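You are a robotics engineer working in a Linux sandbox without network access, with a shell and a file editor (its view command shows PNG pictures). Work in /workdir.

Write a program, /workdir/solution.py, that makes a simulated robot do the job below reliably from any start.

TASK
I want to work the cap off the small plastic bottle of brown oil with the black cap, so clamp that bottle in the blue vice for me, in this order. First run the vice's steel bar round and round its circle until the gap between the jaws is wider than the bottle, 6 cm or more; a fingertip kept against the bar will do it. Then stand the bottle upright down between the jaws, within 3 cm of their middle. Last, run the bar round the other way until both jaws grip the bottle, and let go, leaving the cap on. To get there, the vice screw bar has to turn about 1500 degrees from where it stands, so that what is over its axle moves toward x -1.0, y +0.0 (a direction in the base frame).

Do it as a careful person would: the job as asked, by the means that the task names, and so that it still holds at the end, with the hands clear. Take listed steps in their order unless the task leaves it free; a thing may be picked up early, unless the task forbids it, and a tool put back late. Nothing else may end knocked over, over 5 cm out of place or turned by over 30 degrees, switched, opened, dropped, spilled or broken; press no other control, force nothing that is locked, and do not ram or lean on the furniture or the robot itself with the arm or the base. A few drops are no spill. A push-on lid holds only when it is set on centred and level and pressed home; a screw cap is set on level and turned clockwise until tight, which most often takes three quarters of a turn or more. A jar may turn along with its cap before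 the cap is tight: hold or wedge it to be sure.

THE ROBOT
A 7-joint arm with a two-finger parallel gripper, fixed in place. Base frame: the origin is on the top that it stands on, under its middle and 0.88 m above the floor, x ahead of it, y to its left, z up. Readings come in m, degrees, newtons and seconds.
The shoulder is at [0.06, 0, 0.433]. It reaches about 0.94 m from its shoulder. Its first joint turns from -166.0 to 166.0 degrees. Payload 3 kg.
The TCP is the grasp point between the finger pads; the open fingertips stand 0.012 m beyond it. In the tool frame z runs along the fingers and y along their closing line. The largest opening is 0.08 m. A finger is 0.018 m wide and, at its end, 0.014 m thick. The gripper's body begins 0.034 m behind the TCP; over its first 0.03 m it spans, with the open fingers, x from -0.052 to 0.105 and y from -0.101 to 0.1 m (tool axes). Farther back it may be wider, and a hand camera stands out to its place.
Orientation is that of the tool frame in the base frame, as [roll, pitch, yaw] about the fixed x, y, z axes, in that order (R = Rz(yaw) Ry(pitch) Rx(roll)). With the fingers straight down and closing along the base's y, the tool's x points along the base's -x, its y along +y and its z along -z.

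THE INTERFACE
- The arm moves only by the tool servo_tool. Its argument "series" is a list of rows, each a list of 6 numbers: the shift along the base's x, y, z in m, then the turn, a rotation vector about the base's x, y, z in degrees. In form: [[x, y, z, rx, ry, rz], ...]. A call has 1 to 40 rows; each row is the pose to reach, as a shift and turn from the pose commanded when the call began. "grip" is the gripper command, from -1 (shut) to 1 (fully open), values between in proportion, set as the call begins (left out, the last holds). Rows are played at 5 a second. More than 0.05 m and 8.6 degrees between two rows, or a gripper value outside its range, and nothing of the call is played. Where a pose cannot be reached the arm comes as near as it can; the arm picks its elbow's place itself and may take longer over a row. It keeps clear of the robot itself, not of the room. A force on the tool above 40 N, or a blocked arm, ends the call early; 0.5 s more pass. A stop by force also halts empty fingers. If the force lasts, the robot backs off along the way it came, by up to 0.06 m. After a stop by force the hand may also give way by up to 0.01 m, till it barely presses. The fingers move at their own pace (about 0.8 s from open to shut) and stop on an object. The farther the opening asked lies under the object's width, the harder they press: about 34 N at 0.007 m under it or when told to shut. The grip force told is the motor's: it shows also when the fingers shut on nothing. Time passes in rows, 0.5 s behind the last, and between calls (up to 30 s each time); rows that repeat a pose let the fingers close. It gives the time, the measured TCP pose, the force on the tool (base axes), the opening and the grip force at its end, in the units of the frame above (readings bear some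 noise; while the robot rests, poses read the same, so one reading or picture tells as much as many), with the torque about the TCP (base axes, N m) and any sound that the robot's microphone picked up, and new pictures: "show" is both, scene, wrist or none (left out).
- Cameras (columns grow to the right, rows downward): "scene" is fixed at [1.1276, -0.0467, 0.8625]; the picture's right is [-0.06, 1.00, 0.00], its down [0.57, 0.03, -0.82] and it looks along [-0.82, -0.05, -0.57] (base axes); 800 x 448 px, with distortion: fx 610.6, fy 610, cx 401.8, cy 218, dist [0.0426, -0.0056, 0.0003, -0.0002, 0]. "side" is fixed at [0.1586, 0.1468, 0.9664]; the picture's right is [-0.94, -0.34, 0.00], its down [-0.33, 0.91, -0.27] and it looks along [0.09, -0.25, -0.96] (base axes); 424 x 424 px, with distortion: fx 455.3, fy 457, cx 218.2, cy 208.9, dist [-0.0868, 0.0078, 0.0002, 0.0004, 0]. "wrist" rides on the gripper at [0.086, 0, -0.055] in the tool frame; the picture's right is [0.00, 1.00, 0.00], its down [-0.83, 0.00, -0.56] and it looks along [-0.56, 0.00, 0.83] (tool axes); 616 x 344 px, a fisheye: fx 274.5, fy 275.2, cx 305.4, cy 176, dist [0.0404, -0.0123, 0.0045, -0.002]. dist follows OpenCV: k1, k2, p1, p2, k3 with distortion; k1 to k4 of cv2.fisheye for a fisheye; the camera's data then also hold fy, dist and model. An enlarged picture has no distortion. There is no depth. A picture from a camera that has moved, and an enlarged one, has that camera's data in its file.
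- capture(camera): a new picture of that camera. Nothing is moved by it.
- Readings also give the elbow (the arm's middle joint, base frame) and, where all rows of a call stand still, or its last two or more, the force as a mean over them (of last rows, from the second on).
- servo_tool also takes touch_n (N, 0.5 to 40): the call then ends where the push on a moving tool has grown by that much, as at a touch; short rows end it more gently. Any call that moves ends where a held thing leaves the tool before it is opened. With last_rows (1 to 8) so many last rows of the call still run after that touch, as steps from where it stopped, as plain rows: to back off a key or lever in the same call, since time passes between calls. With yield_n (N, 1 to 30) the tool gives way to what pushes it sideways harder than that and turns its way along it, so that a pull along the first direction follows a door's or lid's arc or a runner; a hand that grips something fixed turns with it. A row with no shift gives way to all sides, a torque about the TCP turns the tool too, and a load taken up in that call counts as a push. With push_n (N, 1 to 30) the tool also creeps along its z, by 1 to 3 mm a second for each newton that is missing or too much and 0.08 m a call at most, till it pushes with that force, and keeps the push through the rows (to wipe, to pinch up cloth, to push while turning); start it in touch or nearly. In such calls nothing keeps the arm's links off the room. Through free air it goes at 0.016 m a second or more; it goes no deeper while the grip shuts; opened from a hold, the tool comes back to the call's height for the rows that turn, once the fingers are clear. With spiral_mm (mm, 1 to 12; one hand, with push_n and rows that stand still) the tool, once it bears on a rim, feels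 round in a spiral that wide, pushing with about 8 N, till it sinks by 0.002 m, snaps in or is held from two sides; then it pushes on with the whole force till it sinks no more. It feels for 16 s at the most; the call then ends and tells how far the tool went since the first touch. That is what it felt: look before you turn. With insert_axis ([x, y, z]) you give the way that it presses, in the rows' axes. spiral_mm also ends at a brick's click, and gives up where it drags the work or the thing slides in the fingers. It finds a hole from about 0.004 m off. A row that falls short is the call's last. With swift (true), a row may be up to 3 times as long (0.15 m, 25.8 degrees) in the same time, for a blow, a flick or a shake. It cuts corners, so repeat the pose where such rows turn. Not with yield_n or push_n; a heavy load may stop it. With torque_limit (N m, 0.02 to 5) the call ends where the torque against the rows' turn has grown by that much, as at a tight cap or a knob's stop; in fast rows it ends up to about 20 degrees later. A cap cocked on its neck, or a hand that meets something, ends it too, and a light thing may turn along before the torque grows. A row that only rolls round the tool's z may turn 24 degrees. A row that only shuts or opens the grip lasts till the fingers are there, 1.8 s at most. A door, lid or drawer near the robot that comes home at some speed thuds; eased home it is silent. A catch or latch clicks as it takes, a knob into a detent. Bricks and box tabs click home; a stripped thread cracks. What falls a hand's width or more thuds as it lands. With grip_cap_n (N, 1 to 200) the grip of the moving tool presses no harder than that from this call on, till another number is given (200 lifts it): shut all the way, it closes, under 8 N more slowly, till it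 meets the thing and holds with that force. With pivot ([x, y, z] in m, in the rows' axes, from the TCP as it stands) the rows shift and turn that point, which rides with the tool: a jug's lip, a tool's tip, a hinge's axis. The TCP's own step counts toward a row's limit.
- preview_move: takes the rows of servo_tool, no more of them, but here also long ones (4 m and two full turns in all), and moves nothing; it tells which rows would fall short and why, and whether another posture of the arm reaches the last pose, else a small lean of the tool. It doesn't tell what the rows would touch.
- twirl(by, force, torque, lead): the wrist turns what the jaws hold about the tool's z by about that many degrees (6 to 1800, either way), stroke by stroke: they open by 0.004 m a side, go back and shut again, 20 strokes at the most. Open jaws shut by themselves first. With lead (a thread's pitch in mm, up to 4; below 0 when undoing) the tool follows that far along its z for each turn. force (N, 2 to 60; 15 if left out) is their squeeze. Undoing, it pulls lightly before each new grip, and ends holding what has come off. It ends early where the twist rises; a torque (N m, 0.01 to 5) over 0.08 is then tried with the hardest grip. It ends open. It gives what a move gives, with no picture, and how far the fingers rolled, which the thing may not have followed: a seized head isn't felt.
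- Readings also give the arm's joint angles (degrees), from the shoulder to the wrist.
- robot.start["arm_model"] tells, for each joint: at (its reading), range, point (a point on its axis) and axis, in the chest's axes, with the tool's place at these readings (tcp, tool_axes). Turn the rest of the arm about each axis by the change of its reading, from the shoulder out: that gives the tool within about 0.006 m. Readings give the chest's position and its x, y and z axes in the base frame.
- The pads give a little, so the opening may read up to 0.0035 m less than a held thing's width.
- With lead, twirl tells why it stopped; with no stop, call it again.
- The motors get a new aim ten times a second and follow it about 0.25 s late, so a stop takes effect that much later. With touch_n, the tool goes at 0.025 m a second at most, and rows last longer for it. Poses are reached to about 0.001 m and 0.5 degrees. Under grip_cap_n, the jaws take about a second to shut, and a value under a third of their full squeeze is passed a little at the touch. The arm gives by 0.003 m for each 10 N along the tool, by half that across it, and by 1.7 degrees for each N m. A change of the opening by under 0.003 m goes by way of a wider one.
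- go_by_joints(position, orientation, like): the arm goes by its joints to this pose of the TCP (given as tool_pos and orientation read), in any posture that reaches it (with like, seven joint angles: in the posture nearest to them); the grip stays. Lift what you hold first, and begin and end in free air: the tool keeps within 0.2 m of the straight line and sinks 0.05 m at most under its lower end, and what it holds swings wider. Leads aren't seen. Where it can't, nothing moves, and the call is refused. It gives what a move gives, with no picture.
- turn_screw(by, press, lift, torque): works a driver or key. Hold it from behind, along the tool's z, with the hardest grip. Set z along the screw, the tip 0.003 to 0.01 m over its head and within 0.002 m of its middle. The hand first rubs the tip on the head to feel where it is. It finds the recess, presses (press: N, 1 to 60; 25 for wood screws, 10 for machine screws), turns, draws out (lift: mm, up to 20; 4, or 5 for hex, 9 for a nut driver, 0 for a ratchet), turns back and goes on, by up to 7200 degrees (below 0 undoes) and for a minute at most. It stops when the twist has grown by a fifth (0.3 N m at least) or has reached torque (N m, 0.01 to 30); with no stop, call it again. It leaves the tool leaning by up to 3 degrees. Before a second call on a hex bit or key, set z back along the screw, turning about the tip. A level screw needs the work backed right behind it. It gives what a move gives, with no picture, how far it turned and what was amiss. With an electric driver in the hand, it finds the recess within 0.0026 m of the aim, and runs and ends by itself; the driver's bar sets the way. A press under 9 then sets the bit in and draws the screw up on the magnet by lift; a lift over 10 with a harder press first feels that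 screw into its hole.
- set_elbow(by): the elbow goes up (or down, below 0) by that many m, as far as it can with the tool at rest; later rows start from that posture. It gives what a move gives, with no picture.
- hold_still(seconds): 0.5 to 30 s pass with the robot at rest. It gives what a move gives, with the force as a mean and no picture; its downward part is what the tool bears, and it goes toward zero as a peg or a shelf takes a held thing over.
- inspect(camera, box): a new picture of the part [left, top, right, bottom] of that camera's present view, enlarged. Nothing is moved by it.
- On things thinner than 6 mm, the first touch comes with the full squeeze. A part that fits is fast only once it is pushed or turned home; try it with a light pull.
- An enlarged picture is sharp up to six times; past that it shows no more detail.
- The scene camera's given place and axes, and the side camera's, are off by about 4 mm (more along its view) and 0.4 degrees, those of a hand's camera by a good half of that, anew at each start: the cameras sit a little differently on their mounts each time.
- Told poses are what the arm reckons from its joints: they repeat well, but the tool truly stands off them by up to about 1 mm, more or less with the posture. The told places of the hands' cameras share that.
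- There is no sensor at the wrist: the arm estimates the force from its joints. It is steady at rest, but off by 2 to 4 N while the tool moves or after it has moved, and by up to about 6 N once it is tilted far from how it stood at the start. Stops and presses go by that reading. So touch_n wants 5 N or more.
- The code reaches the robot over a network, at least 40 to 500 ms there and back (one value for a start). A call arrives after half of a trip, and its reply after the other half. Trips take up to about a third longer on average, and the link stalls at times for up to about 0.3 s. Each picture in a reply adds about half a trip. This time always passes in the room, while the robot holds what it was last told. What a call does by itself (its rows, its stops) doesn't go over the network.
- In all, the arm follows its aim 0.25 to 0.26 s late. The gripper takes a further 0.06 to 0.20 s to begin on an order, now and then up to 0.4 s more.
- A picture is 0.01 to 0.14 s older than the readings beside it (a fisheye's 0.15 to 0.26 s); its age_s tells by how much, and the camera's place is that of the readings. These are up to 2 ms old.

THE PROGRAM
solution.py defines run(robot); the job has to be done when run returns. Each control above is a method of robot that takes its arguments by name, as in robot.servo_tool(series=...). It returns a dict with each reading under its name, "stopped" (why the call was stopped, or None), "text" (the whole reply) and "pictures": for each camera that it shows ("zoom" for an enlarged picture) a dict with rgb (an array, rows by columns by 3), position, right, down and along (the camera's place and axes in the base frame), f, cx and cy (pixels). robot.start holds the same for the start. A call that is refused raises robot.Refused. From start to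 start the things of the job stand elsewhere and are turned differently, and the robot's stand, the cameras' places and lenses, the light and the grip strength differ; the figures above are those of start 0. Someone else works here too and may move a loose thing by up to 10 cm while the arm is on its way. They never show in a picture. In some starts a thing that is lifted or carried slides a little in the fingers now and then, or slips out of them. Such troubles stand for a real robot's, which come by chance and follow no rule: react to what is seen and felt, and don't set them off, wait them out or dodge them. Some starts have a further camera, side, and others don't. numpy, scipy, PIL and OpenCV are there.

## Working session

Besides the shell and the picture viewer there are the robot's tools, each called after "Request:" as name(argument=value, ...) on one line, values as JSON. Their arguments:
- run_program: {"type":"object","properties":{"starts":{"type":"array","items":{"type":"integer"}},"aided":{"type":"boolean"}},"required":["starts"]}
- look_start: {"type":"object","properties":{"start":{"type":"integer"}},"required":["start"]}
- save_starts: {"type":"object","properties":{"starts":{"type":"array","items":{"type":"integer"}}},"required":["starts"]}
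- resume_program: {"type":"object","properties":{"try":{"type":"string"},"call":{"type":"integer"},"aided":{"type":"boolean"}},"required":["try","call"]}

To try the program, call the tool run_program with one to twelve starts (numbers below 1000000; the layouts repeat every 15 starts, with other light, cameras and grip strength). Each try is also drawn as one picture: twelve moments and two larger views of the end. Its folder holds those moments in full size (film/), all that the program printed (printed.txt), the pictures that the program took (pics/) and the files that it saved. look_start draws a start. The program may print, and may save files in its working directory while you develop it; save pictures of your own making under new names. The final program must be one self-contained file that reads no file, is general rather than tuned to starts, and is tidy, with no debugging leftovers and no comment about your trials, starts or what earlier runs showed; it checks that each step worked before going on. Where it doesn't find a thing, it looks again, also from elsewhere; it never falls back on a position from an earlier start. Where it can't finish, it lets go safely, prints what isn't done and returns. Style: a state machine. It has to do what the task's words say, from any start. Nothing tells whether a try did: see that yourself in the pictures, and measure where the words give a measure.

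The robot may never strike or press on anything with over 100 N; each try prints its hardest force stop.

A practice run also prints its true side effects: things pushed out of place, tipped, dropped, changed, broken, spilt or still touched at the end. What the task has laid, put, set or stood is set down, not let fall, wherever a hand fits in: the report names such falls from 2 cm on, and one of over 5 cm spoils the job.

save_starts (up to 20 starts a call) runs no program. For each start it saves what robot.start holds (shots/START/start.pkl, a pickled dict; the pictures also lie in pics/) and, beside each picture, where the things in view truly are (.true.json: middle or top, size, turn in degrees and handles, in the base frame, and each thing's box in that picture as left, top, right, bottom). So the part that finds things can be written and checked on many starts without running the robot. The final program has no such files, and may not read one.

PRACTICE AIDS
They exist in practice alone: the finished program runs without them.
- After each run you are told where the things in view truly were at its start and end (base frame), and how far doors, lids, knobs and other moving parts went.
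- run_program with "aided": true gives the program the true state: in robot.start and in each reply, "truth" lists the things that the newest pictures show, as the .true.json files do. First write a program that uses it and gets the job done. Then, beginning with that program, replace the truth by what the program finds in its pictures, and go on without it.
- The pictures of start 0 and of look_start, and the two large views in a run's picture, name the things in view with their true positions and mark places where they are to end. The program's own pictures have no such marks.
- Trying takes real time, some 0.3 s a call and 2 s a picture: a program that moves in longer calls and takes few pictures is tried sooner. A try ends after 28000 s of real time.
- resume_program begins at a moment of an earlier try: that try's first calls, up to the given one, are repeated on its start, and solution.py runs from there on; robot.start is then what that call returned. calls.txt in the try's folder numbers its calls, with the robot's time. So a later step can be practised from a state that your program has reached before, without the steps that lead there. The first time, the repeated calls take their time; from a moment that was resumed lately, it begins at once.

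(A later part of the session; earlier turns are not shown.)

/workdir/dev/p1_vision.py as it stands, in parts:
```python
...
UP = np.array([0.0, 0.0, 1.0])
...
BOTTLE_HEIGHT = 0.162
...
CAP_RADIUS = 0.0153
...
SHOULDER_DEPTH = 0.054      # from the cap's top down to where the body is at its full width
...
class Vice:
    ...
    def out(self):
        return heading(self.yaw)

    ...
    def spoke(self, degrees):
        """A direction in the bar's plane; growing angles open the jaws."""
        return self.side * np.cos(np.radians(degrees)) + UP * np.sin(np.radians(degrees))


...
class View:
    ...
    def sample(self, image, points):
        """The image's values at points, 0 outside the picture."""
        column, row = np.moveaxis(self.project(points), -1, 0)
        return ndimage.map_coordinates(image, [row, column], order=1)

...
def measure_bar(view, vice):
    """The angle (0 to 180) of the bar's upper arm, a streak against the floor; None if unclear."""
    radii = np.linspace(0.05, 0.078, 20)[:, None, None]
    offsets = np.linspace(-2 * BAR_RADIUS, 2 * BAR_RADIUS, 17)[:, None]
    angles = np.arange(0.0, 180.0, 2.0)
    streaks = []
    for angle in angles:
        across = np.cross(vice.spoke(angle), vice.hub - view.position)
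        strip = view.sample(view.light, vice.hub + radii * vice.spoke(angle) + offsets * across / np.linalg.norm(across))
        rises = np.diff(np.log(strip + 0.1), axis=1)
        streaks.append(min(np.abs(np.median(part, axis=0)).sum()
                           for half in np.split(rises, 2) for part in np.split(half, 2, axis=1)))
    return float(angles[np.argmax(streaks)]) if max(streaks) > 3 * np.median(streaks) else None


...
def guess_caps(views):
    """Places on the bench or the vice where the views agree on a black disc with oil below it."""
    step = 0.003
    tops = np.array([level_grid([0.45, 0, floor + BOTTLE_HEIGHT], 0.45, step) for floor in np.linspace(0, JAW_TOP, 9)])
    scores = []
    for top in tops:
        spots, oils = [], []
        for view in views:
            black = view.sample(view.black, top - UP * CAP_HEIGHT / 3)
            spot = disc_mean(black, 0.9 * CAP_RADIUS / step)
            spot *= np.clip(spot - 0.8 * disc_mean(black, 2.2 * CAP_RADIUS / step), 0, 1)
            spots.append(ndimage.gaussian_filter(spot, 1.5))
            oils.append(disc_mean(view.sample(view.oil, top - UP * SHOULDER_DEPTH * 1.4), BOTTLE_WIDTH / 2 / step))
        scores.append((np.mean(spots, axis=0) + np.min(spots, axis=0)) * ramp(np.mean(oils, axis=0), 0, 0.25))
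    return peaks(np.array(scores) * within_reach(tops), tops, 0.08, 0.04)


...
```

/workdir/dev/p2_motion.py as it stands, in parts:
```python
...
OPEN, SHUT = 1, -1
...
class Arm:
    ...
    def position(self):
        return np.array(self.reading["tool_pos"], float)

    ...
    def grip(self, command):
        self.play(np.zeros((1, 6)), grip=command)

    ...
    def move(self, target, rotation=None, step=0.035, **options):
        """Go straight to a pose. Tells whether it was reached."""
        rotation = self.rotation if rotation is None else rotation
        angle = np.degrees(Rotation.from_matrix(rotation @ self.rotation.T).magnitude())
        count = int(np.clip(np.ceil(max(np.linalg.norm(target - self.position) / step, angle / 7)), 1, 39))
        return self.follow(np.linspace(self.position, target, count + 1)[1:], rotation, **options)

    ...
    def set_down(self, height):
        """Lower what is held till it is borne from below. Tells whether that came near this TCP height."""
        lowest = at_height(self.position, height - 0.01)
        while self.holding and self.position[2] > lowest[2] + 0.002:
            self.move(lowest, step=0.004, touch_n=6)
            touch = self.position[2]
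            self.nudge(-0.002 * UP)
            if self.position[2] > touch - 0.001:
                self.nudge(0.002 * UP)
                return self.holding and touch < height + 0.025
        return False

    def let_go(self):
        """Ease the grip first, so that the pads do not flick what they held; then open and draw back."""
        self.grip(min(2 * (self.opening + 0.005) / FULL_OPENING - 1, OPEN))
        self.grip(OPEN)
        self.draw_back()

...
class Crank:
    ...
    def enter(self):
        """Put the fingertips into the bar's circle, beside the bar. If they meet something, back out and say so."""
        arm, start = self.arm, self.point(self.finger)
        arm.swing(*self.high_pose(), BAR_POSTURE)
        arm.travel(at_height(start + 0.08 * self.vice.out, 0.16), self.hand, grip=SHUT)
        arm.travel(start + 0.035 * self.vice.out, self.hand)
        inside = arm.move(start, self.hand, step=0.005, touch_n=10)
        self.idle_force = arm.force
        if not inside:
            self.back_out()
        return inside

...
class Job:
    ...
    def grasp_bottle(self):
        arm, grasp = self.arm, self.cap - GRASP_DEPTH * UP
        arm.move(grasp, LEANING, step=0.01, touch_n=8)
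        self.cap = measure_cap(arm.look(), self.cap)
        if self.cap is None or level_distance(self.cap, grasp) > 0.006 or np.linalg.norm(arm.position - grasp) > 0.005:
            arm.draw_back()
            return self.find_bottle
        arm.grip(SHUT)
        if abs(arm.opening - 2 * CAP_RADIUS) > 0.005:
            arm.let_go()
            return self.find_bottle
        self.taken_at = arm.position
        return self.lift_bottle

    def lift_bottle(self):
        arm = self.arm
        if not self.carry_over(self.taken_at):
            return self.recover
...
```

Request:
run_program(starts=[0,1,2,3,4,5,6,7], aided=true)

```text
start 0: the program ran to its end; ended at 216 s after 114 calls; force stops 0; side effects: none; picture: runs/013_start0/film.png
truly, at the start (base frame, m): vice screw bar middle [0.35, -0.23, 0.046], turned to 2700.0 degrees (shut 0.0, open 200.0); linseed oil bottle middle [0.317, 0.087, 0.079], turned -82.0 degrees; vice jaw middle [0.35, -0.155, 0.07], slid to 0.045 (shut 0.0, open 0.08)
truly, at the end (base frame, m): vice screw bar middle [0.35, -0.237, 0.046], turned to 3080.3 degrees (shut 0.0, open 200.0); linseed oil bottle middle [0.351, -0.138, 0.141], turned -75.0 degrees; vice jaw middle [0.35, -0.162, 0.07], slid to 0.0513 (shut 0.0, open 0.08); lid middle [0.351, -0.138, 0.216], turned -75.0 degrees
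truly, parts that move: vice screw bar turns from 0 (shut) to 200 (open) degrees: 2700 at the start, 2700 to 4285.7 on the way, 3080.3 at the end; vice jaw slides from 0 (shut) to 80 (open) mm: 45 at the start, 45 to 71.4 on the way, 51.3 at the end; wax drawer slides from 0 (shut) to 330 (open) mm: 0 at the start, 0 to 0 on the way, 0 at the end; bench scale tare button slides from 0 (shut) to 2 (open) mm: -0 at the start, -0 to -0 on the way, -0 at the end; dial turns from 0 (shut) to 355 (open) degrees: 0 at the start, 0 to 0 on the way, 0 at the end; ink pad lid turns from 0 (shut) to 180 (open) degrees: 180 at the start, 180 to 180 on the way, 180 at the end
FAULT: moved to the base before the grasp
The jaws stand 7.6 cm apart.
Done: the bottle stands clamped, cap on, with the jaws 5.5 cm apart.
find_bottle grasp_bottle find_bottle grasp_bottle lift_bottle carry_bottle stand_bottle check_standing close_vice check_clamp finish

start 1: the program ran to its end; ended at 256 s after 129 calls; force stops 0; side effects: none; picture: runs/013_start1/film.png
truly, at the start (base frame, m): vice screw bar middle [0.35, -0.23, 0.046], turned to 2700.0 degrees (shut 0.0, open 200.0); linseed oil bottle middle [0.336, 0.038, 0.079], turned -4.0 degrees; vice jaw middle [0.35, -0.155, 0.07], slid to 0.045 (shut 0.0, open 0.08); lid middle [0.336, 0.038, 0.154], turned -4.0 degrees
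truly, at the end (base frame, m): vice screw bar middle [0.35, -0.236, 0.046], turned to 3079.7 degrees (shut 0.0, open 200.0); linseed oil bottle middle [0.348, -0.138, 0.141], turned -15.0 degrees; vice jaw middle [0.35, -0.162, 0.07], slid to 0.0513 (shut 0.0, open 0.08); lid middle [0.348, -0.138, 0.216], turned -15.0 degrees
truly, parts that move: vice screw bar turns from 0 (shut) to 200 (open) degrees: 2700 at the start, 2700 to 4266.6 on the way, 3079.7 at the end; vice jaw slides from 0 (shut) to 80 (open) mm: 45 at the start, 45 to 71.1 on the way, 51.3 at the end; wax drawer slides from 0 (shut) to 330 (open) mm: 0 at the start, 0 to 0 on the way, 0 at the end; bench scale tare button slides from 0 (shut) to 2 (open) mm: -0 at the start, -0 to -0 on the way, -0 at the end; dial turns from 0 (shut) to 355 (open) degrees: 0 at the start, 0 to 0 on the way, 0 at the end; ink pad lid turns from 0 (shut) to 180 (open) degrees: 180 at the start, 180 to 180 on the way, 180 at the end
FAULT: slid 8 mm
The jaws stand 7.5 cm apart.
The jaws stand 7.5 cm apart.
Done: the bottle stands clamped, cap on, with the jaws 5.5 cm apart.
find_bottle grasp_bottle lift_bottle put_back check_gap find_bottle grasp_bottle lift_bottle carry_bottle stand_bottle check_standing close_vice check_clamp finish

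start 2: the program ran to its end; ended at 256 s after 121 calls; force stops 0; side effects: none; picture: runs/013_start2/film.png
truly, at the start (base frame, m): vice screw bar middle [0.45, -0.23, 0.046], turned to 2700.0 degrees (shut 0.0, open 200.0); linseed oil bottle middle [0.407, 0.093, 0.079], turned -7.0 degrees; vice jaw middle [0.45, -0.155, 0.07], slid to 0.045 (shut 0.0, open 0.08); lid middle [0.407, 0.093, 0.154], turned -7.0 degrees
truly, at the end (base frame, m): vice screw bar middle [0.45, -0.237, 0.046], turned to 3080.1 degrees (shut 0.0, open 200.0); linseed oil bottle middle [0.449, -0.138, 0.141], turned -15.0 degrees; vice jaw middle [0.45, -0.162, 0.07], slid to 0.0513 (shut 0.0, open 0.08); lid middle [0.449, -0.138, 0.216], turned -15.0 degrees
truly, parts that move: vice screw bar turns from 0 (shut) to 200 (open) degrees: 2700 at the start, 2700 to 4254 on the way, 3080.1 at the end; vice jaw slides from 0 (shut) to 80 (open) mm: 45 at the start, 45 to 70.9 on the way, 51.3 at the end; wax drawer slides from 0 (shut) to 330 (open) mm: 0 at the start, 0 to 0 on the way, 0 at the end; bench scale tare button slides from 0 (shut) to 2 (open) mm: -0 at the start, -0 to -0 on the way, -0 at the end; dial turns from 0 (shut) to 355 (open) degrees: 0 at the start, 0 to 0 on the way, 0 at the end; ink pad lid turns from 0 (shut) to 180 (open) degrees: 180 at the start, 180 to 180 on the way, 180 at the end
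FAULT: tilt +12
The jaws stand 7.6 cm apart.
The jaws stand 7.6 cm apart.
Done: the bottle stands clamped, cap on, with the jaws 5.6 cm apart.
find_bottle grasp_bottle lift_bottle put_back check_gap find_bottle grasp_bottle lift_bottle carry_bottle stand_bottle check_standing close_vice check_clamp finish

start 3: the program ran to its end; ended at 242 s after 122 calls; force stops 0; side effects: none; picture: runs/013_start3/film.png
truly, at the start (base frame, m): vice screw bar middle [0.4, -0.23, 0.046], turned to 2700.0 degrees (shut 0.0, open 200.0); linseed oil bottle middle [0.38, 0.038, 0.079], turned 178.0 degrees; vice jaw middle [0.4, -0.155, 0.07], slid to 0.045 (shut 0.0, open 0.08); lid middle [0.38, 0.038, 0.154], turned 178.0 degrees
truly, at the end (base frame, m): vice screw bar middle [0.4, -0.237, 0.046], turned to 3080.5 degrees (shut 0.0, open 200.0); linseed oil bottle middle [0.399, -0.138, 0.141], turned 165.0 degrees; vice jaw middle [0.4, -0.162, 0.07], slid to 0.0513 (shut 0.0, open 0.08); lid middle [0.399, -0.138, 0.216], turned 165.0 degrees
truly, parts that move: vice screw bar turns from 0 (shut) to 200 (open) degrees: 2700 at the start, 2700 to 4302.5 on the way, 3080.5 at the end; vice jaw slides from 0 (shut) to 80 (open) mm: 45 at the start, 45 to 71.7 on the way, 51.3 at the end; wax drawer slides from 0 (shut) to 330 (open) mm: 0 at the start, 0 to 0 on the way, 0 at the end; bench scale tare button slides from 0 (shut) to 2 (open) mm: -0 at the start, -0 to -0 on the way, -0 at the end; ink pad lid turns from 0 (shut) to 180 (open) degrees: 180 at the start, 180 to 180 on the way, 180 at the end; dial turns from 0 (shut) to 355 (open) degrees: 0 at the start, 0 to 0 on the way, 0 at the end
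FAULT: moved before the hover
The jaws stand 7.6 cm apart.
Done: the bottle stands clamped, cap on, with the jaws 5.5 cm apart.
find_bottle grasp_bottle lift_bottle carry_bottle stand_bottle check_standing close_vice check_clamp finish

start 4: the program ran to its end; ended at 169 s after 81 calls; force stops 0; side effects: none; picture: runs/013_start4/film.png
truly, at the start (base frame, m): vice screw bar middle [0.4, -0.23, 0.046], turned to 2700.0 degrees (shut 0.0, open 200.0); linseed oil bottle middle [0.358, 0.067, 0.079], turned 81.0 degrees; vice jaw middle [0.4, -0.155, 0.07], slid to 0.045 (shut 0.0, open 0.08)
truly, at the end (base frame, m): vice screw bar middle [0.4, -0.236, 0.046], turned to 3079.9 degrees (shut 0.0, open 200.0); linseed oil bottle middle [0.398, -0.138, 0.141], turned 75.0 degrees; vice jaw middle [0.4, -0.162, 0.07], slid to 0.0513 (shut 0.0, open 0.08); lid middle [0.398, -0.138, 0.216], turned 75.0 degrees
truly, parts that move: vice screw bar turns from 0 (shut) to 200 (open) degrees: 2700 at the start, 2700 to 4292.3 on the way, 3079.9 at the end; vice jaw slides from 0 (shut) to 80 (open) mm: 45 at the start, 45 to 71.5 on the way, 51.3 at the end; wax drawer slides from 0 (shut) to 330 (open) mm: 0 at the start, 0 to 0 on the way, 0 at the end; bench scale tare button slides from 0 (shut) to 2 (open) mm: -0 at the start, -0 to -0 on the way, -0 at the end; dial turns from 0 (shut) to 355 (open) degrees: 0 at the start, 0 to 0 on the way, 0 at the end; ink pad lid turns from 0 (shut) to 180 (open) degrees: 180 at the start, 180 to 180 on the way, 180 at the end
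FAULT: tilt -12
The jaws stand 7.5 cm apart.
Done: the bottle stands clamped, cap on, with the jaws 5.4 cm apart.
find_bottle grasp_bottle lift_bottle carry_bottle stand_bottle check_standing close_vice check_clamp finish

start 5: the program ran to its end; ended at 200 s after 100 calls; force stops 0; side effects: none; picture: runs/013_start5/film.png
truly, at the start (base frame, m): vice screw bar middle [0.4, -0.23, 0.046], turned to 2700.0 degrees (shut 0.0, open 200.0); linseed oil bottle middle [0.379, 0.054, 0.079], turned 10.0 degrees; vice jaw middle [0.4, -0.155, 0.07], slid to 0.045 (shut 0.0, open 0.08)
truly, at the end (base frame, m): vice screw bar middle [0.4, -0.236, 0.046], turned to 3079.9 degrees (shut 0.0, open 200.0); linseed oil bottle middle [0.4, -0.138, 0.141], turned 15.0 degrees; vice jaw middle [0.4, -0.162, 0.07], slid to 0.0513 (shut 0.0, open 0.08); lid middle [0.4, -0.138, 0.216], turned 15.0 degrees
truly, parts that move: vice screw bar turns from 0 (shut) to 200 (open) degrees: 2700 at the start, 2700 to 4271.1 on the way, 3079.9 at the end; vice jaw slides from 0 (shut) to 80 (open) mm: 45 at the start, 45 to 71.2 on the way, 51.3 at the end; wax drawer slides from 0 (shut) to 330 (open) mm: 0 at the start, 0 to 0 on the way, 0 at the end; bench scale tare button slides from 0 (shut) to 2 (open) mm: -0 at the start, -0 to -0 on the way, -0 at the end; dial turns from 0 (shut) to 355 (open) degrees: 0 at the start, 0 to 0 on the way, 0 at the end; ink pad lid turns from 0 (shut) to 180 (open) degrees: 180 at the start, 180 to 180 on the way, 180 at the end
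FAULT: out at 2.5 cm
The jaws stand 7.6 cm apart.
The bottle has slipped out of the fingers.
Done: the bottle stands clamped, cap on, with the jaws 5.5 cm apart.
find_bottle grasp_bottle lift_bottle recover find_bottle grasp_bottle lift_bottle carry_bottle stand_bottle check_standing close_vice check_clamp finish

start 6: the program ran to its end; ended at 194 s after 101 calls; force stops 0; side effects: none; picture: runs/013_start6/film.png
truly, at the start (base frame, m): vice screw bar middle [0.45, -0.23, 0.046], turned to 2700.0 degrees (shut 0.0, open 200.0); linseed oil bottle middle [0.422, 0.045, 0.079], turned -168.0 degrees; vice jaw middle [0.45, -0.155, 0.07], slid to 0.045 (shut 0.0, open 0.08); lid middle [0.422, 0.045, 0.154], turned -168.0 degrees; pasteboard care card middle [0.45, 0.155, 0.0], turned 4.0 degrees; bench scale tare button middle [0.305, 0.184, 0.019], slid to -0.0 (shut 0.0, open 0.002); rubber stamp middle [0.4, 0.28, 0.039], turned 0.0 degrees
truly, at the end (base frame, m): vice screw bar middle [0.45, -0.237, 0.046], turned to 3080.7 degrees (shut 0.0, open 200.0); linseed oil bottle middle [0.449, -0.138, 0.141], turned -165.0 degrees; vice jaw middle [0.45, -0.162, 0.07], slid to 0.0513 (shut 0.0, open 0.08); lid middle [0.449, -0.138, 0.216], turned -165.0 degrees
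truly, parts that move: vice screw bar turns from 0 (shut) to 200 (open) degrees: 2700 at the start, 2700 to 4278.2 on the way, 3080.7 at the end; vice jaw slides from 0 (shut) to 80 (open) mm: 45 at the start, 45 to 71.3 on the way, 51.3 at the end; bench scale tare button slides from 0 (shut) to 2 (open) mm: -0 at the start, -0 to -0 on the way, -0 at the end; wax drawer slides from 0 (shut) to 330 (open) mm: 0 at the start, 0 to 0 on the way, 0 at the end; dial turns from 0 (shut) to 355 (open) degrees: 0 at the start, 0 to 0 on the way, 0 at the end; ink pad lid turns from 0 (shut) to 180 (open) degrees: 180 at the start, 180 to 180 on the way, 180 at the end
FAULT: out in the vice
The jaws stand 7.5 cm apart.
The bottle has slipped out of the fingers.
Done: the bottle stands clamped, cap on, with the jaws 5.5 cm apart.
find_bottle grasp_bottle lift_bottle carry_bottle stand_bottle recover find_bottle grasp_bottle lift_bottle carry_bottle stand_bottle check_standing close_vice check_clamp finish

start 7: the program ran to its end; ended at 124 s after 75 calls; force stops 0; side effects: linseed bottle tipped; linseed bottle was dropped, not set down; picture: runs/013_start7/film.png
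truly, at the start (base frame, m): vice screw bar middle [0.35, -0.23, 0.046], turned to 2700.0 degrees (shut 0.0, open 200.0); linseed oil bottle middle [0.329, 0.073, 0.079], turned 174.0 degrees; vice jaw middle [0.35, -0.155, 0.07], slid to 0.045 (shut 0.0, open 0.08); lid middle [0.329, 0.073, 0.154], turned 174.0 degrees; ink pad middle [0.415, 0.274, 0.007], turned 0.0 degrees; rubber stamp middle [0.3, 0.28, 0.039], turned 0.0 degrees; pasteboard care card middle [0.35, 0.155, 0.0], turned 4.0 degrees; dial middle [0.3, 0.38, 0.048], turned to 0.0 degrees (shut 0.0, open 355.0); ink pad lid middle [0.415, 0.347, 0.003], turned to 180.0 degrees (shut 0.0, open 180.0)
truly, at the end (base frame, m): vice screw bar middle [0.35, -0.256, 0.046], turned to 4277.3 degrees (shut 0.0, open 200.0); linseed oil bottle middle [0.346, 0.206, 0.028], turned -180.0 degrees; vice jaw middle [0.35, -0.182, 0.07], slid to 0.0713 (shut 0.0, open 0.08); ink pad middle [0.417, 0.275, 0.007], turned 0.0 degrees; offcut tin middle [0.42, 0.431, 0.035], turned 0.0 degrees; felt buffing wheel middle [0.401, 0.6, 0.135], turned to 0.0 degrees (shut 0.0, open 360.0); ink pad lid middle [0.417, 0.348, 0.003], turned to 180.0 degrees (shut 0.0, open 180.0); lid middle [0.346, 0.281, 0.028], turned -180.0 degrees; ash offcut middle [0.414, 0.41, 0.01], turned -10.0 degrees; ash offcut middle [0.419, 0.431, 0.01], turned 3.0 degrees; dial middle [0.3, 0.38, 0.048], turned to 0.0 degrees (shut 0.0, open 355.0)
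truly, parts that move: vice screw bar turns from 0 (shut) to 200 (open) degrees: 2700 at the start, 2700 to 4277.3 on the way, 4277.3 at the end; vice jaw slides from 0 (shut) to 80 (open) mm: 45 at the start, 45 to 71.3 on the way, 71.3 at the end; dial turns from 0 (shut) to 355 (open) degrees: 0 at the start, 0 to 0 on the way, 0 at the end; ink pad lid turns from 0 (shut) to 180 (open) degrees: 180 at the start, 180 to 180 on the way, 180 at the end; wax drawer slides from 0 (shut) to 330 (open) mm: 0 at the start, 0 to 0 on the way, 0 at the end; bench scale tare button slides from 0 (shut) to 2 (open) mm: -0 at the start, -0 to -0 on the way, -0 at the end; felt buffing wheel turns from 0 (shut) to 360 (open) degrees: 0 at the start, 0 to 0 on the way, 0 at the end
FAULT: on the vice back
The jaws stand 7.5 cm apart.
Stopped, as the bottle was not found standing upright anywhere. Not done: standing the bottle between the jaws, clamping the bottle.
find_bottle grasp_bottle find_bottle give_up
```

```bash
cd /workdir && grep -n -B12 -A12 'relocated' runs/013_start7/log.txt | sed -E "s/\('ew bar[^)]*\), //; s/ q\[[^]]*\]//; s/ M\[[^]]*\]//" | cut -c1-150; echo; sed -n '/== stand_bottle/,/== check_standing/p' runs/013_start4/log.txt | sed -E "s/\('ew bar[^)]*\), //; s/ q\[[^]]*\]//; s/ M\[[^]]*\]//" | cut -c1-150
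```

```text
52-  38 servo  t74.2 [0.352, -0.0471, 0.301] F[-1.0, 0.7, -1.0] w0.0296 g41.0 
53-  39 servo  t75.4 [0.3515, -0.0471, 0.2718] F[-0.8, -1.0, -0.3] w0.0296 g41.2 
54-  40 servo {'touch_n': 6} t76.6 [0.3515, -0.0468, 0.2709] F[1.6, -1.5, -2.4] w0.0296 g40.3 ['stopped in row 2: the force on the tool changed by as 
55-  41 servo  t78.0 [0.3516, -0.0462, 0.2699] F[-0.1, 2.4, 9.4] w0.0296 g41.1 
56-  42 servo {'touch_n': 6} t79.0 [0.3521, -0.0466, 0.27] F[0.7, -0.5, 0.2] w0.0296 g40.9 ['stopped in row 1: the force on the tool changed by as muc
57-  43 servo  t80.4 [0.3521, -0.0466, 0.2699] F[0.0, 3.7, 12.4] w0.0296 g40.8 
58-  44 servo  t81.7 [0.3521, -0.0464, 0.2703] F[-0.3, 0.8, 0.3] w0.0296 g40.2 
59-  45 servo {'grip': -0.135} t83.6 [0.3521, -0.0462, 0.2703] F[-0.1, -0.1, 1.3] w0.0346 g0.0 
60-  46 servo {'grip': 1} t85.2 [0.3521, -0.0462, 0.2703] F[0.1, 0.2, 1.8] w0.0796 g0.0 
61-  47 servo  t87.0 [0.3905, -0.047, 0.3287] F[-1.7, -0.3, -0.2] w0.0796 g0.0 
62-  48 servo  t88.8 [0.3713, 0.0704, 0.3092] F[-0.3, -0.4, 2.0] w0.0796 g0.1 
63-  49 servo  t90.4 [0.3717, 0.0698, 0.2127] F[-0.5, 0.1, 1.3] w0.0796 g0.1 
64:** relocated
65-== grasp_bottle
66-  50 servo {'touch_n': 8} t94.3 [0.3298, 0.0697, 0.1516] F[-0.5, 0.5, 1.0] w0.0796 g0.0 
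67-  51 capture wrist [('bottle', [0.346, 0.206, 0.028], 90), ('lid', [0.346, 0.281, 0.028], 90)]
68-    measure_cap -> None (0.0, 0.0, 0.0)
69-  52 servo  t96.6 [0.3686, 0.0704, 0.2101] F[0.4, 0.3, 0.0] w0.0796 g0.1 
70-== find_bottle
71-  53 servo  t98.2 [0.3684, 0.0703, 0.3095] F[0.1, 0.1, -0.5] w0.0796 g0.1 
72-  54 go_by  t99.6 [0.3923, -0.1128, 0.37] F[-0.6, 0.5, 1.4] w0.0796 g0.1 
73-  55 servo  t100.8 [0.3924, -0.1114, 0.3699] F[0.1, 0.7, 0.9] w0.0796 g0.1 
74-  56 capture wrist [('bottle', [0.346, 0.206, 0.028], 90)]
75-  57 capture scene [('bottle', [0.346, 0.206, 0.028], 90)]
76-    guess_caps -> [] 

== stand_bottle
  45 capture wrist [('bottle', [0.385, -0.148, 0.229], 12), ('lid', [0.4, -0.149, 0.302], 12)]
    measure_cap -> [ 0.3985 -0.1494  0.307 ] (1.0, 1.0, 0.82)
    measure_tilt -> -11.513831184486964 
  46 servo  t85.5 [0.4005, -0.1478, 0.3008] F[-0.6, -0.8, -2.6] w0.0299 g20.9 
  47 servo {'touch_n': 6} t91.1 [0.3999, -0.1477, 0.2144] F[-0.7, -1.0, -1.3] w0.0299 g21.0 ['stopped in row 24: the force on the tool changed by as m
  48 servo  t92.5 [0.4004, -0.1478, 0.2144] F[-2.1, -0.9, 4.5] w0.0299 g20.7 
  49 servo  t93.8 [0.4003, -0.1478, 0.2144] F[-0.5, -1.0, -0.8] w0.0299 g21.3 
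  50 servo {'grip': -0.12750000000000006} t94.9 [0.4003, -0.1477, 0.2143] F[-0.5, -0.7, -0.4] w0.0349 g0.4 
  51 servo {'grip': 1} t96.4 [0.4003, -0.1478, 0.2143] F[-0.2, -0.7, -0.3] w0.08 g0.0 
  52 servo  t98.1 [0.4269, -0.148, 0.2788] F[-0.6, -1.7, -2.0] w0.08 g0.0 
== check_standing
```

Request:
run_program(starts=[8,9,10,11,12,13,14], aided=true)

```text
start 8: the program ran to its end; ended at 93 s after 51 calls; force stops 0; side effects: none; picture: runs/014_start8/film.png
truly, at the start (base frame, m): vice screw bar middle [0.35, -0.23, 0.046], turned to 2700.0 degrees (shut 0.0, open 200.0); linseed oil bottle middle [0.322, 0.056, 0.079], turned 5.0 degrees; vice jaw middle [0.35, -0.155, 0.07], slid to 0.045 (shut 0.0, open 0.08); lid middle [0.322, 0.056, 0.154], turned 5.0 degrees
truly, at the end (base frame, m): vice screw bar middle [0.35, -0.258, 0.046], turned to 4341.2 degrees (shut 0.0, open 200.0); linseed oil bottle middle [0.321, 0.057, 0.079], turned 5.0 degrees; vice jaw middle [0.35, -0.183, 0.07], slid to 0.0724 (shut 0.0, open 0.08); lid middle [0.321, 0.057, 0.154], turned 5.0 degrees; pasteboard care card middle [0.35, 0.155, 0.0], turned 4.0 degrees; bench scale tare button middle [0.205, 0.184, 0.019], slid to -0.0 (shut 0.0, open 0.002)
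truly, parts that move: vice screw bar turns from 0 (shut) to 200 (open) degrees: 2700 at the start, 2700 to 4341.2 on the way, 4341.2 at the end; vice jaw slides from 0 (shut) to 80 (open) mm: 45 at the start, 45 to 72.4 on the way, 72.4 at the end; wax drawer slides from 0 (shut) to 330 (open) mm: 0 at the start, 0 to 0 on the way, 0 at the end; bench scale tare button slides from 0 (shut) to 2 (open) mm: -0 at the start, -0 to -0 on the way, -0 at the end; dial turns from 0 (shut) to 355 (open) degrees: 0 at the start, 0 to 0 on the way, 0 at the end; ink pad lid turns from 0 (shut) to 180 (open) degrees: 180 at the start, 180 to 180 on the way, 180 at the end
FAULT: give up holding
The jaws stand 7.6 cm apart.
Stopped, as of a staged fault. Not done: standing the bottle between the jaws, clamping the bottle.
find_bottle grasp_bottle lift_bottle carry_bottle give_up put_back

start 9: the program ran to its end; ended at 240 s after 119 calls; force stops 0; side effects: none; picture: runs/014_start9/film.png
truly, at the start (base frame, m): vice screw bar middle [0.4, -0.23, 0.046], turned to 2700.0 degrees (shut 0.0, open 200.0); linseed oil bottle middle [0.357, 0.081, 0.079], turned -173.0 degrees; vice jaw middle [0.4, -0.155, 0.07], slid to 0.045 (shut 0.0, open 0.08); lid middle [0.357, 0.081, 0.154], turned -173.0 degrees
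truly, at the end (base frame, m): vice screw bar middle [0.4, -0.236, 0.046], turned to 3080.1 degrees (shut 0.0, open 200.0); linseed oil bottle middle [0.4, -0.138, 0.141], turned -165.0 degrees; vice jaw middle [0.4, -0.162, 0.07], slid to 0.0513 (shut 0.0, open 0.08); lid middle [0.4, -0.138, 0.216], turned -165.0 degrees
truly, parts that move: vice screw bar turns from 0 (shut) to 200 (open) degrees: 2700 at the start, 2700 to 4280.2 on the way, 3080.1 at the end; vice jaw slides from 0 (shut) to 80 (open) mm: 45 at the start, 45 to 71.3 on the way, 51.3 at the end; wax drawer slides from 0 (shut) to 330 (open) mm: 0 at the start, 0 to 0 on the way, 0 at the end; bench scale tare button slides from 0 (shut) to 2 (open) mm: -0 at the start, -0 to -0 on the way, -0 at the end; dial turns from 0 (shut) to 355 (open) degrees: 0 at the start, 0 to 0 on the way, 0 at the end; ink pad lid turns from 0 (shut) to 180 (open) degrees: 180 at the start, 180 to 180 on the way, 180 at the end
FAULT: lands on a jaw
The jaws stand 7.6 cm apart.
The jaws stand 7.6 cm apart.
Done: the bottle stands clamped, cap on, with the jaws 5.6 cm apart.
find_bottle grasp_bottle lift_bottle carry_bottle stand_bottle put_back check_gap find_bottle grasp_bottle lift_bottle carry_bottle stand_bottle check_standing close_vice check_clamp finish

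start 10: the program ran to its end; ended at 348 s after 173 calls; force stops 0; side effects: none; picture: runs/014_start10/film.png
truly, at the start (base frame, m): vice screw bar middle [0.4, -0.23, 0.046], turned to 2700.0 degrees (shut 0.0, open 200.0); linseed oil bottle middle [0.368, 0.079, 0.079], turned -95.0 degrees; vice jaw middle [0.4, -0.155, 0.07], slid to 0.045 (shut 0.0, open 0.08)
truly, at the end (base frame, m): vice screw bar middle [0.4, -0.236, 0.046], turned to 3079.3 degrees (shut 0.0, open 200.0); linseed oil bottle middle [0.399, -0.138, 0.141], turned -105.0 degrees; vice jaw middle [0.4, -0.162, 0.07], slid to 0.0513 (shut 0.0, open 0.08); lid middle [0.399, -0.138, 0.216], turned -105.0 degrees
truly, parts that move: vice screw bar turns from 0 (shut) to 200 (open) degrees: 2700 at the start, 2700 to 4261.7 on the way, 3079.3 at the end; vice jaw slides from 0 (shut) to 80 (open) mm: 45 at the start, 45 to 71 on the way, 51.3 at the end; wax drawer slides from 0 (shut) to 330 (open) mm: 0 at the start, 0 to 0 on the way, 0 at the end; bench scale tare button slides from 0 (shut) to 2 (open) mm: -0 at the start, -0 to -0 on the way, -0 at the end; dial turns from 0 (shut) to 355 (open) degrees: 0 at the start, 0 to 0 on the way, 0 at the end; ink pad lid turns from 0 (shut) to 180 (open) degrees: 180 at the start, 180 to 180 on the way, 180 at the end
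FAULT: taken out before closing
The jaws stand 7.5 cm apart.
The jaws stand 7.6 cm apart.
Done: the bottle stands clamped, cap on, with the jaws 5.5 cm apart.
find_bottle grasp_bottle lift_bottle carry_bottle stand_bottle check_standing close_vice check_standing check_gap open_vice check_gap find_bottle grasp_bottle lift_bottle carry_bottle stand_bottle check_standing close_vice check_clamp finish

start 11: the program ran to its end; ended at 177 s after 98 calls; force stops 0; side effects: none; picture: runs/014_start11/film.png
truly, at the start (base frame, m): vice screw bar middle [0.45, -0.23, 0.046], turned to 2700.0 degrees (shut 0.0, open 200.0); linseed oil bottle middle [0.407, 0.075, 0.079], turned -102.0 degrees; vice jaw middle [0.45, -0.155, 0.07], slid to 0.045 (shut 0.0, open 0.08); lid middle [0.407, 0.075, 0.154], turned -102.0 degrees; dial middle [0.4, 0.38, 0.048], turned to 0.0 degrees (shut 0.0, open 355.0); rubber stamp middle [0.4, 0.28, 0.039], turned 0.0 degrees; ink pad middle [0.515, 0.274, 0.007], turned 0.0 degrees; soak timer middle [0.4, 0.38, 0.017], turned 0.0 degrees; ink pad lid middle [0.515, 0.347, 0.003], turned to 180.0 degrees (shut 0.0, open 180.0); offcut tin middle [0.52, 0.43, 0.035], turned 0.0 degrees; pasteboard care card middle [0.45, 0.155, 0.0], turned 4.0 degrees; ash offcut middle [0.514, 0.409, 0.01], turned -10.0 degrees; bench scale tare button middle [0.305, 0.184, 0.019], slid to -0.0 (shut 0.0, open 0.002); ash offcut middle [0.519, 0.43, 0.01], turned 3.0 degrees; felt buffing wheel middle [0.501, 0.6, 0.135], turned to 0.0 degrees (shut 0.0, open 360.0); ash offcut middle [0.524, 0.451, 0.01], turned 2.0 degrees
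truly, at the end (base frame, m): vice screw bar middle [0.45, -0.236, 0.046], turned to 3079.7 degrees (shut 0.0, open 200.0); linseed oil bottle middle [0.449, -0.138, 0.141], turned -105.0 degrees; vice jaw middle [0.45, -0.162, 0.07], slid to 0.0513 (shut 0.0, open 0.08); lid middle [0.449, -0.138, 0.216], turned -105.0 degrees
truly, parts that move: vice screw bar turns from 0 (shut) to 200 (open) degrees: 2700 at the start, 2700 to 4288.4 on the way, 3079.7 at the end; vice jaw slides from 0 (shut) to 80 (open) mm: 45 at the start, 45 to 71.5 on the way, 51.3 at the end; dial turns from 0 (shut) to 355 (open) degrees: 0 at the start, 0 to 0 on the way, 0 at the end; ink pad lid turns from 0 (shut) to 180 (open) degrees: 180 at the start, 180 to 180 on the way, 180 at the end; bench scale tare button slides from 0 (shut) to 2 (open) mm: -0 at the start, -0 to -0 on the way, -0 at the end; felt buffing wheel turns from 0 (shut) to 360 (open) degrees: 0 at the start, 0 to 0 on the way, 0 at the end; wax drawer slides from 0 (shut) to 330 (open) mm: 0 at the start, 0 to 0 on the way, 0 at the end
FAULT: out from high
The jaws stand 7.5 cm apart.
The bottle has slipped out of the fingers.
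Done: the bottle stands clamped, cap on, with the jaws 5.5 cm apart.
find_bottle grasp_bottle lift_bottle carry_bottle recover find_bottle grasp_bottle lift_bottle carry_bottle stand_bottle check_standing close_vice check_clamp finish

start 12: the program ran to its end; ended at 188 s after 82 calls; force stops 0; side effects: none; picture: runs/014_start12/film.png
truly, at the start (base frame, m): vice screw bar middle [0.4, -0.23, 0.046], turned to 2700.0 degrees (shut 0.0, open 200.0); linseed oil bottle middle [0.379, 0.09, 0.079], turned -101.0 degrees; vice jaw middle [0.4, -0.155, 0.07], slid to 0.045 (shut 0.0, open 0.08); lid middle [0.379, 0.09, 0.154], turned -101.0 degrees; rubber stamp middle [0.35, 0.28, 0.039], turned 0.0 degrees
truly, at the end (base frame, m): vice screw bar middle [0.4, -0.237, 0.046], turned to 3080.9 degrees (shut 0.0, open 200.0); linseed oil bottle middle [0.402, -0.138, 0.141], turned -105.0 degrees; vice jaw middle [0.4, -0.162, 0.07], slid to 0.0513 (shut 0.0, open 0.08); lid middle [0.402, -0.138, 0.216], turned -105.0 degrees
truly, parts that move: vice screw bar turns from 0 (shut) to 200 (open) degrees: 2700 at the start, 2700 to 4308.1 on the way, 3080.9 at the end; vice jaw slides from 0 (shut) to 80 (open) mm: 45 at the start, 45 to 71.8 on the way, 51.3 at the end; wax drawer slides from 0 (shut) to 330 (open) mm: 0 at the start, 0 to 0 on the way, 0 at the end; bench scale tare button slides from 0 (shut) to 2 (open) mm: -0 at the start, -0 to -0 on the way, -0 at the end; dial turns from 0 (shut) to 355 (open) degrees: 0 at the start, 0 to 0 on the way, 0 at the end; ink pad lid turns from 0 (shut) to 180 (open) degrees: 180 at the start, 180 to 180 on the way, 180 at the end
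FAULT: slid 14 mm late
The jaws stand 7.5 cm apart.
Done: the bottle stands clamped, cap on, with the jaws 5.5 cm apart.
find_bottle grasp_bottle lift_bottle carry_bottle stand_bottle check_standing close_vice check_clamp finish

start 13: the program ran to its end; ended at 135 s after 63 calls; force stops 0; side effects: none; picture: runs/014_start13/film.png
truly, at the start (base frame, m): vice screw bar middle [0.4, -0.23, 0.046], turned to 2700.0 degrees (shut 0.0, open 200.0); linseed oil bottle middle [0.373, 0.088, 0.079], turned 177.0 degrees; vice jaw middle [0.4, -0.155, 0.07], slid to 0.045 (shut 0.0, open 0.08)
truly, at the end (base frame, m): vice screw bar middle [0.4, -0.238, 0.046], turned to 3185.7 degrees (shut 0.0, open 200.0); linseed oil bottle middle [0.4, -0.139, 0.141], turned 176.0 degrees; vice jaw middle [0.4, -0.164, 0.07], slid to 0.0531 (shut 0.0, open 0.08); lid middle [0.4, -0.139, 0.216], turned 176.0 degrees
truly, parts that move: vice screw bar turns from 0 (shut) to 200 (open) degrees: 2700 at the start, 2700 to 4272.4 on the way, 3185.7 at the end; vice jaw slides from 0 (shut) to 80 (open) mm: 45 at the start, 45 to 71.2 on the way, 53.1 at the end; wax drawer slides from 0 (shut) to 330 (open) mm: 0 at the start, 0 to 0 on the way, 0 at the end; bench scale tare button slides from 0 (shut) to 2 (open) mm: -0 at the start, -0 to -0 on the way, -0 at the end; dial turns from 0 (shut) to 355 (open) degrees: 0 at the start, 0 to 0 on the way, 0 at the end; ink pad lid turns from 0 (shut) to 180 (open) degrees: 180 at the start, 180 to 180 on the way, 180 at the end
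FAULT: give up at the bar
The jaws stand 7.6 cm apart.
Stopped, as of a staged fault. Not done: clamping the bottle.
find_bottle grasp_bottle lift_bottle carry_bottle stand_bottle check_standing close_vice give_up

start 14: the program ran to its end; ended at 225 s after 120 calls; force stops 0; side effects: none; picture: runs/014_start14/film.png
truly, at the start (base frame, m): vice screw bar middle [0.4, -0.23, 0.046], turned to 2700.0 degrees (shut 0.0, open 200.0); linseed oil bottle middle [0.359, 0.049, 0.079], turned 88.0 degrees; vice jaw middle [0.4, -0.155, 0.07], slid to 0.045 (shut 0.0, open 0.08); lid middle [0.359, 0.049, 0.154], turned 88.0 degrees
truly, at the end (base frame, m): vice screw bar middle [0.4, -0.236, 0.046], turned to 3079.8 degrees (shut 0.0, open 200.0); linseed oil bottle middle [0.4, -0.138, 0.141], turned 75.0 degrees; vice jaw middle [0.4, -0.162, 0.07], slid to 0.0513 (shut 0.0, open 0.08); lid middle [0.4, -0.138, 0.216], turned 75.0 degrees
truly, parts that move: vice screw bar turns from 0 (shut) to 200 (open) degrees: 2700 at the start, 2700 to 4297.7 on the way, 3079.8 at the end; vice jaw slides from 0 (shut) to 80 (open) mm: 45 at the start, 45 to 71.6 on the way, 51.3 at the end; wax drawer slides from 0 (shut) to 330 (open) mm: 0 at the start, 0 to 0 on the way, 0 at the end; bench scale tare button slides from 0 (shut) to 2 (open) mm: -0 at the start, -0 to -0 on the way, -0 at the end; dial turns from 0 (shut) to 355 (open) degrees: 0 at the start, 0 to 0 on the way, 0 at the end; ink pad lid turns from 0 (shut) to 180 (open) degrees: 180 at the start, 180 to 180 on the way, 180 at the end
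FAULT: moved 2.5 cm before the grasp
The jaws stand 7.5 cm apart.
Done: the bottle stands clamped, cap on, with the jaws 5.5 cm apart.
find_bottle grasp_bottle find_bottle grasp_bottle lift_bottle carry_bottle stand_bottle check_standing close_vice check_clamp finish
```

```bash
cd /workdir && cat > dev/t10.py <<'E'
import glob,re,sys,numpy as np
pat=re.compile(r"t[\d.]+ (\[.*?\]) F(\[.*?\])")
S=[];I=[];B=[];P=[]
for f in sorted(sum([glob.glob(f'runs/{n}_*/log.txt') for n in sys.argv[1:]],[])):
    L=open(f).read().split('\n')
    for i,l in enumerate(L):
        if "'touch_n': 6" in l:
            (p,F),(p2,F2)=[[eval(x) for x in pat.search(k).groups()] for k in (l,L[i+1])]
            S.append((round(1000*(p[2]-p2[2]),1),round(F2[2]-F[2],1)))
        if ' hold_ ' in l:
            F=eval(pat.search(l).group(2)); P.append(round(float(np.linalg.norm(F))))
        if 'measure_cap' in l: I.append((f[5:-8],l.strip()[15:]))
        if ('measure_bar' in l or 'measure_vice' in l) and 'None' in l: B.append((f,l))
        if 'REFUSED' in l or 'short' in l or 'blocked' in l: print(f,l[:200])
print(S); print(P); print(B)
print([i for i in I if 'None' in i[1] or float(i[1].split('(')[1].split(',')[0])<0.75])
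E
python dev/t10.py 013 014
```

```text
[(0.1, 4.6), (0.0, 5.5), (0.1, 2.8), (0.1, 2.4), (0.1, 6.5), (0.1, 3.6), (0.1, 4.0), (0.1, 5.3), (0.0, 5.8), (0.1, 3.2), (0.1, 2.6), (1.0, 11.8), (0.1, 12.2), (0.0, 5.2), (0.0, 2.6), (0.0, 2.5), (0.0, 2.4), (0.1, 2.9), (0.1, 4.7), (0.0, 3.7), (0.0, 6.0), (0.1, 2.2), (-0.1, 1.6), (0.1, 7.5), (0.0, 2.7)]
[17, 19, 19, 15, 16, 18, 16, 20, 15, 15, 17, 16]
[]
[('013_start0', 'None (0.0, 0.0, 0.0)'), ('013_start0', 'None (0.1, 0.0, 0.0)'), ('013_start2', '[0.4123 0.0968 0.3035] (0.67, 1.0, 0.47)'), ('013_start2', '[0.4107 0.0973 0.3034] (0.68, 1.0, 0.48)'), ('013_start3', 'None (0.18, 0.02, 0.0)'), ('013_start3', 'None (0.23, 0.0, -0.0)'), ('013_start3', 'None (0.02, 0.01, -0.0)'), ('013_start6', 'None (0.32, 0.52, 0.0)'), ('013_start7', 'None (0.0, 0.0, 0.0)'), ('014_start10', 'None (0.27, 0.41, -0.0)'), ('014_start14', 'None (0.1, 0.03, 0.0)')]
```

```bash
cd /workdir && cat > dev/t11.py <<'E'
import glob,re,numpy as np
Z=[];M=[];Bq=[];G=[];H=[]
num=lambda s:[float(x) for x in re.findall(r"-?\d+\.\d*",re.sub(r"np\.float\d+","",s))]
for f in sorted(glob.glob('runs/0*/log.txt')):
    st=''
    for l in open(f):
        if l.startswith('=='): st=l[3:].strip()
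        if 'None' in l: continue
        if 'measure_cap' in l and st in('check_standing','check_clamp'): Z.append(num(l)[2])
        if 'measure_vice' in l:
            n=num(l)
            if len(n)>5: M.append(n[5:7])
            if st=='check_clamp': G.append(n[4])
        if 'measure_bar' in l and len(num(l))>2: Bq.append(num(l)[1:])
for n,a in (('capz',Z),('vice',M),('bar',Bq),('gap',G)): a=np.array(a); print(n,len(a),a.min(0),a.mean(0).round(4),a.max(0),a.std(0).round(4))
E
python dev/t11.py
```

```text
capz 86 0.2159 0.2216 0.2269 0.0027
vice 150 [0.1385 0.75  ] [0.1408 0.8315] [0.1433 0.91  ] [0.0013 0.0488]
bar 120 [0.32 0.01] [0.6062 0.0236] [0.93 0.04] [0.1186 0.0069]
gap 42 0.054321394460362965 0.0552 0.05591912464319698 0.0004
```

```bash
cd /workdir && cat > dev/build.sh <<'E'
cd /workdir && (grep -v '\.info = ' dev/p1_vision.py; cat dev/p2_motion.py) > solution.py
E
sh dev/build.sh && python -c "import solution" && (python -m pyflakes solution.py 2>&1 | head); awk 'length>120{print FILENAME": "FNR": "length}' solution.py; grep -nE "info|truth|open\(|pickle|start [0-9]" solution.py; wc -l solution.py; for w in $(grep -oE "^(def |class )?[A-Za-z_]+" solution.py | sed -E 's/^(def|class) //' | sort -u) $(grep -oE "    def [a-z_]+" solution.py | awk '{print $2}' | sort -u); do [ $(grep -cw $w solution.py) -lt 2 ] && echo -n "$w "; done; echo; sed -n 1,70p solution.py
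```

```text
python3.13: No module named pyflakes
solution.py: 230: 121
755 solution.py
Lengths 
"""Clamp the oil bottle in the bench vice.

A state machine: find the vice, wind it open with the shut fingertips against its bar, stand the
bottle on the slide between the jaws, and wind the bar back until the jaws are felt to grip.
Lengths are in m, angles in degrees and forces in N; places are in the base frame.
"""
from collections import Counter
from contextlib import suppress
from dataclasses import dataclass, replace

import cv2
import numpy as np
from scipy import ndimage, optimize
from scipy.spatial.transform import Rotation

UP = np.array([0.0, 0.0, 1.0])

# The shape of the vice.
JAW_TOP = 0.125
JAW_LENGTH = 0.142
PLATE = 0.007               # thickness of a jaw's steel plate
SLIDE_TOP = 0.062
AXLE_HEIGHT = 0.046
BAR_AHEAD = 0.073           # from the moving jaw's face out to the bar
BAR_RADIUS = 0.004
LEAD = 0.006 / 360          # travel of the jaw for each degree of the bar

# The shape of the bottle.
BOTTLE_HEIGHT = 0.162
BOTTLE_WIDTH = 0.056
CAP_RADIUS = 0.0153
CAP_HEIGHT = 0.021
SHOULDER_DEPTH = 0.054      # from the cap's top down to where the body is at its full width
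OIL_RADIUS = 0.027


# ---------------------------------------------------------------- geometry

def turn(axis, degrees):
    return Rotation.from_rotvec(np.radians(degrees) * np.asarray(axis, float)).as_matrix()


def heading(degrees):
    """Level unit vectors at these angles from the base's x."""
    angle = np.radians(degrees)
    return np.stack([np.cos(angle), np.sin(angle), np.zeros_like(angle)], -1)


def at_height(point, z):
    return np.array([point[0], point[1], z])


def level_distance(one, other):
    return np.linalg.norm((one - other)[:2])


def within_reach(points):
    return (points[..., 0] > 0.2) & (np.linalg.norm(points[..., :2], axis=-1) < 0.75)


def level_grid(middle, half, step):
    """A square of points round middle; the first index runs along x, the second along y."""
    ticks = step * np.arange(-round(half / step), round(half / step) + 1)
    x, y = np.meshgrid(ticks, ticks, indexing="ij")
    return np.asarray(middle, float) + np.stack([x, y, np.zeros_like(x)], -1)


def peaks(score, grid, least, apart):
    """The grid's best places, the best first."""
    score, found = score.copy(), []
```

```bash
cd /workdir && python - <<'E'
s=open('dev/p1_vision.py').read()
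s=s.replace('''        strip = view.sample(view.light, vice.hub + radii * vice.spoke(angle) + offsets * across / np.linalg.norm(across))
''','''        across /= np.linalg.norm(across)
        strip = view.sample(view.light, vice.hub + radii * vice.spoke(angle) + offsets * across)
''')
s=s.replace("top - UP * SHOULDER_DEPTH * 1.4","top - UP * BOTTLE_HEIGHT / 2")
open('dev/p1_vision.py','w').write(s)
s=open('dev/p2_motion.py').read()
def rep(a,b):
    global s
    assert s.count(a)==1,a
    s=s.replace(a,b)
rep('''        while self.holding and self.position[2] > lowest[2] + 0.002:
            self.move(lowest, step=0.004, touch_n=6)
            touch''','''        while self.holding and self.position[2] > lowest[2] and not self.move(lowest, step=0.004, touch_n=6):
            touch''')
rep("beside the bar. If they meet something, back out and say so.","beside the bar. Tells whether they got in, else backs out.")
rep('''        arm.grip(SHUT)
        if abs(arm.opening - 2 * CAP_RADIUS) > 0.005:
            arm.let_go()
            return self.find_bottle
        self.taken_at = arm.position
''','''        self.taken_at = arm.position
        arm.grip(SHUT)
        if abs(arm.opening - 2 * CAP_RADIUS) > 0.005:
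            arm.let_go()
            return self.find_bottle
''')
open('dev/p2_motion.py','w').write(s)
E
sh dev/build.sh && python -c "import solution" && awk 'length>120{print FNR": "length}' solution.py; md5sum solution.py
```

```text
feb6a3ba984865206ad18f578240d3ff  solution.py
```

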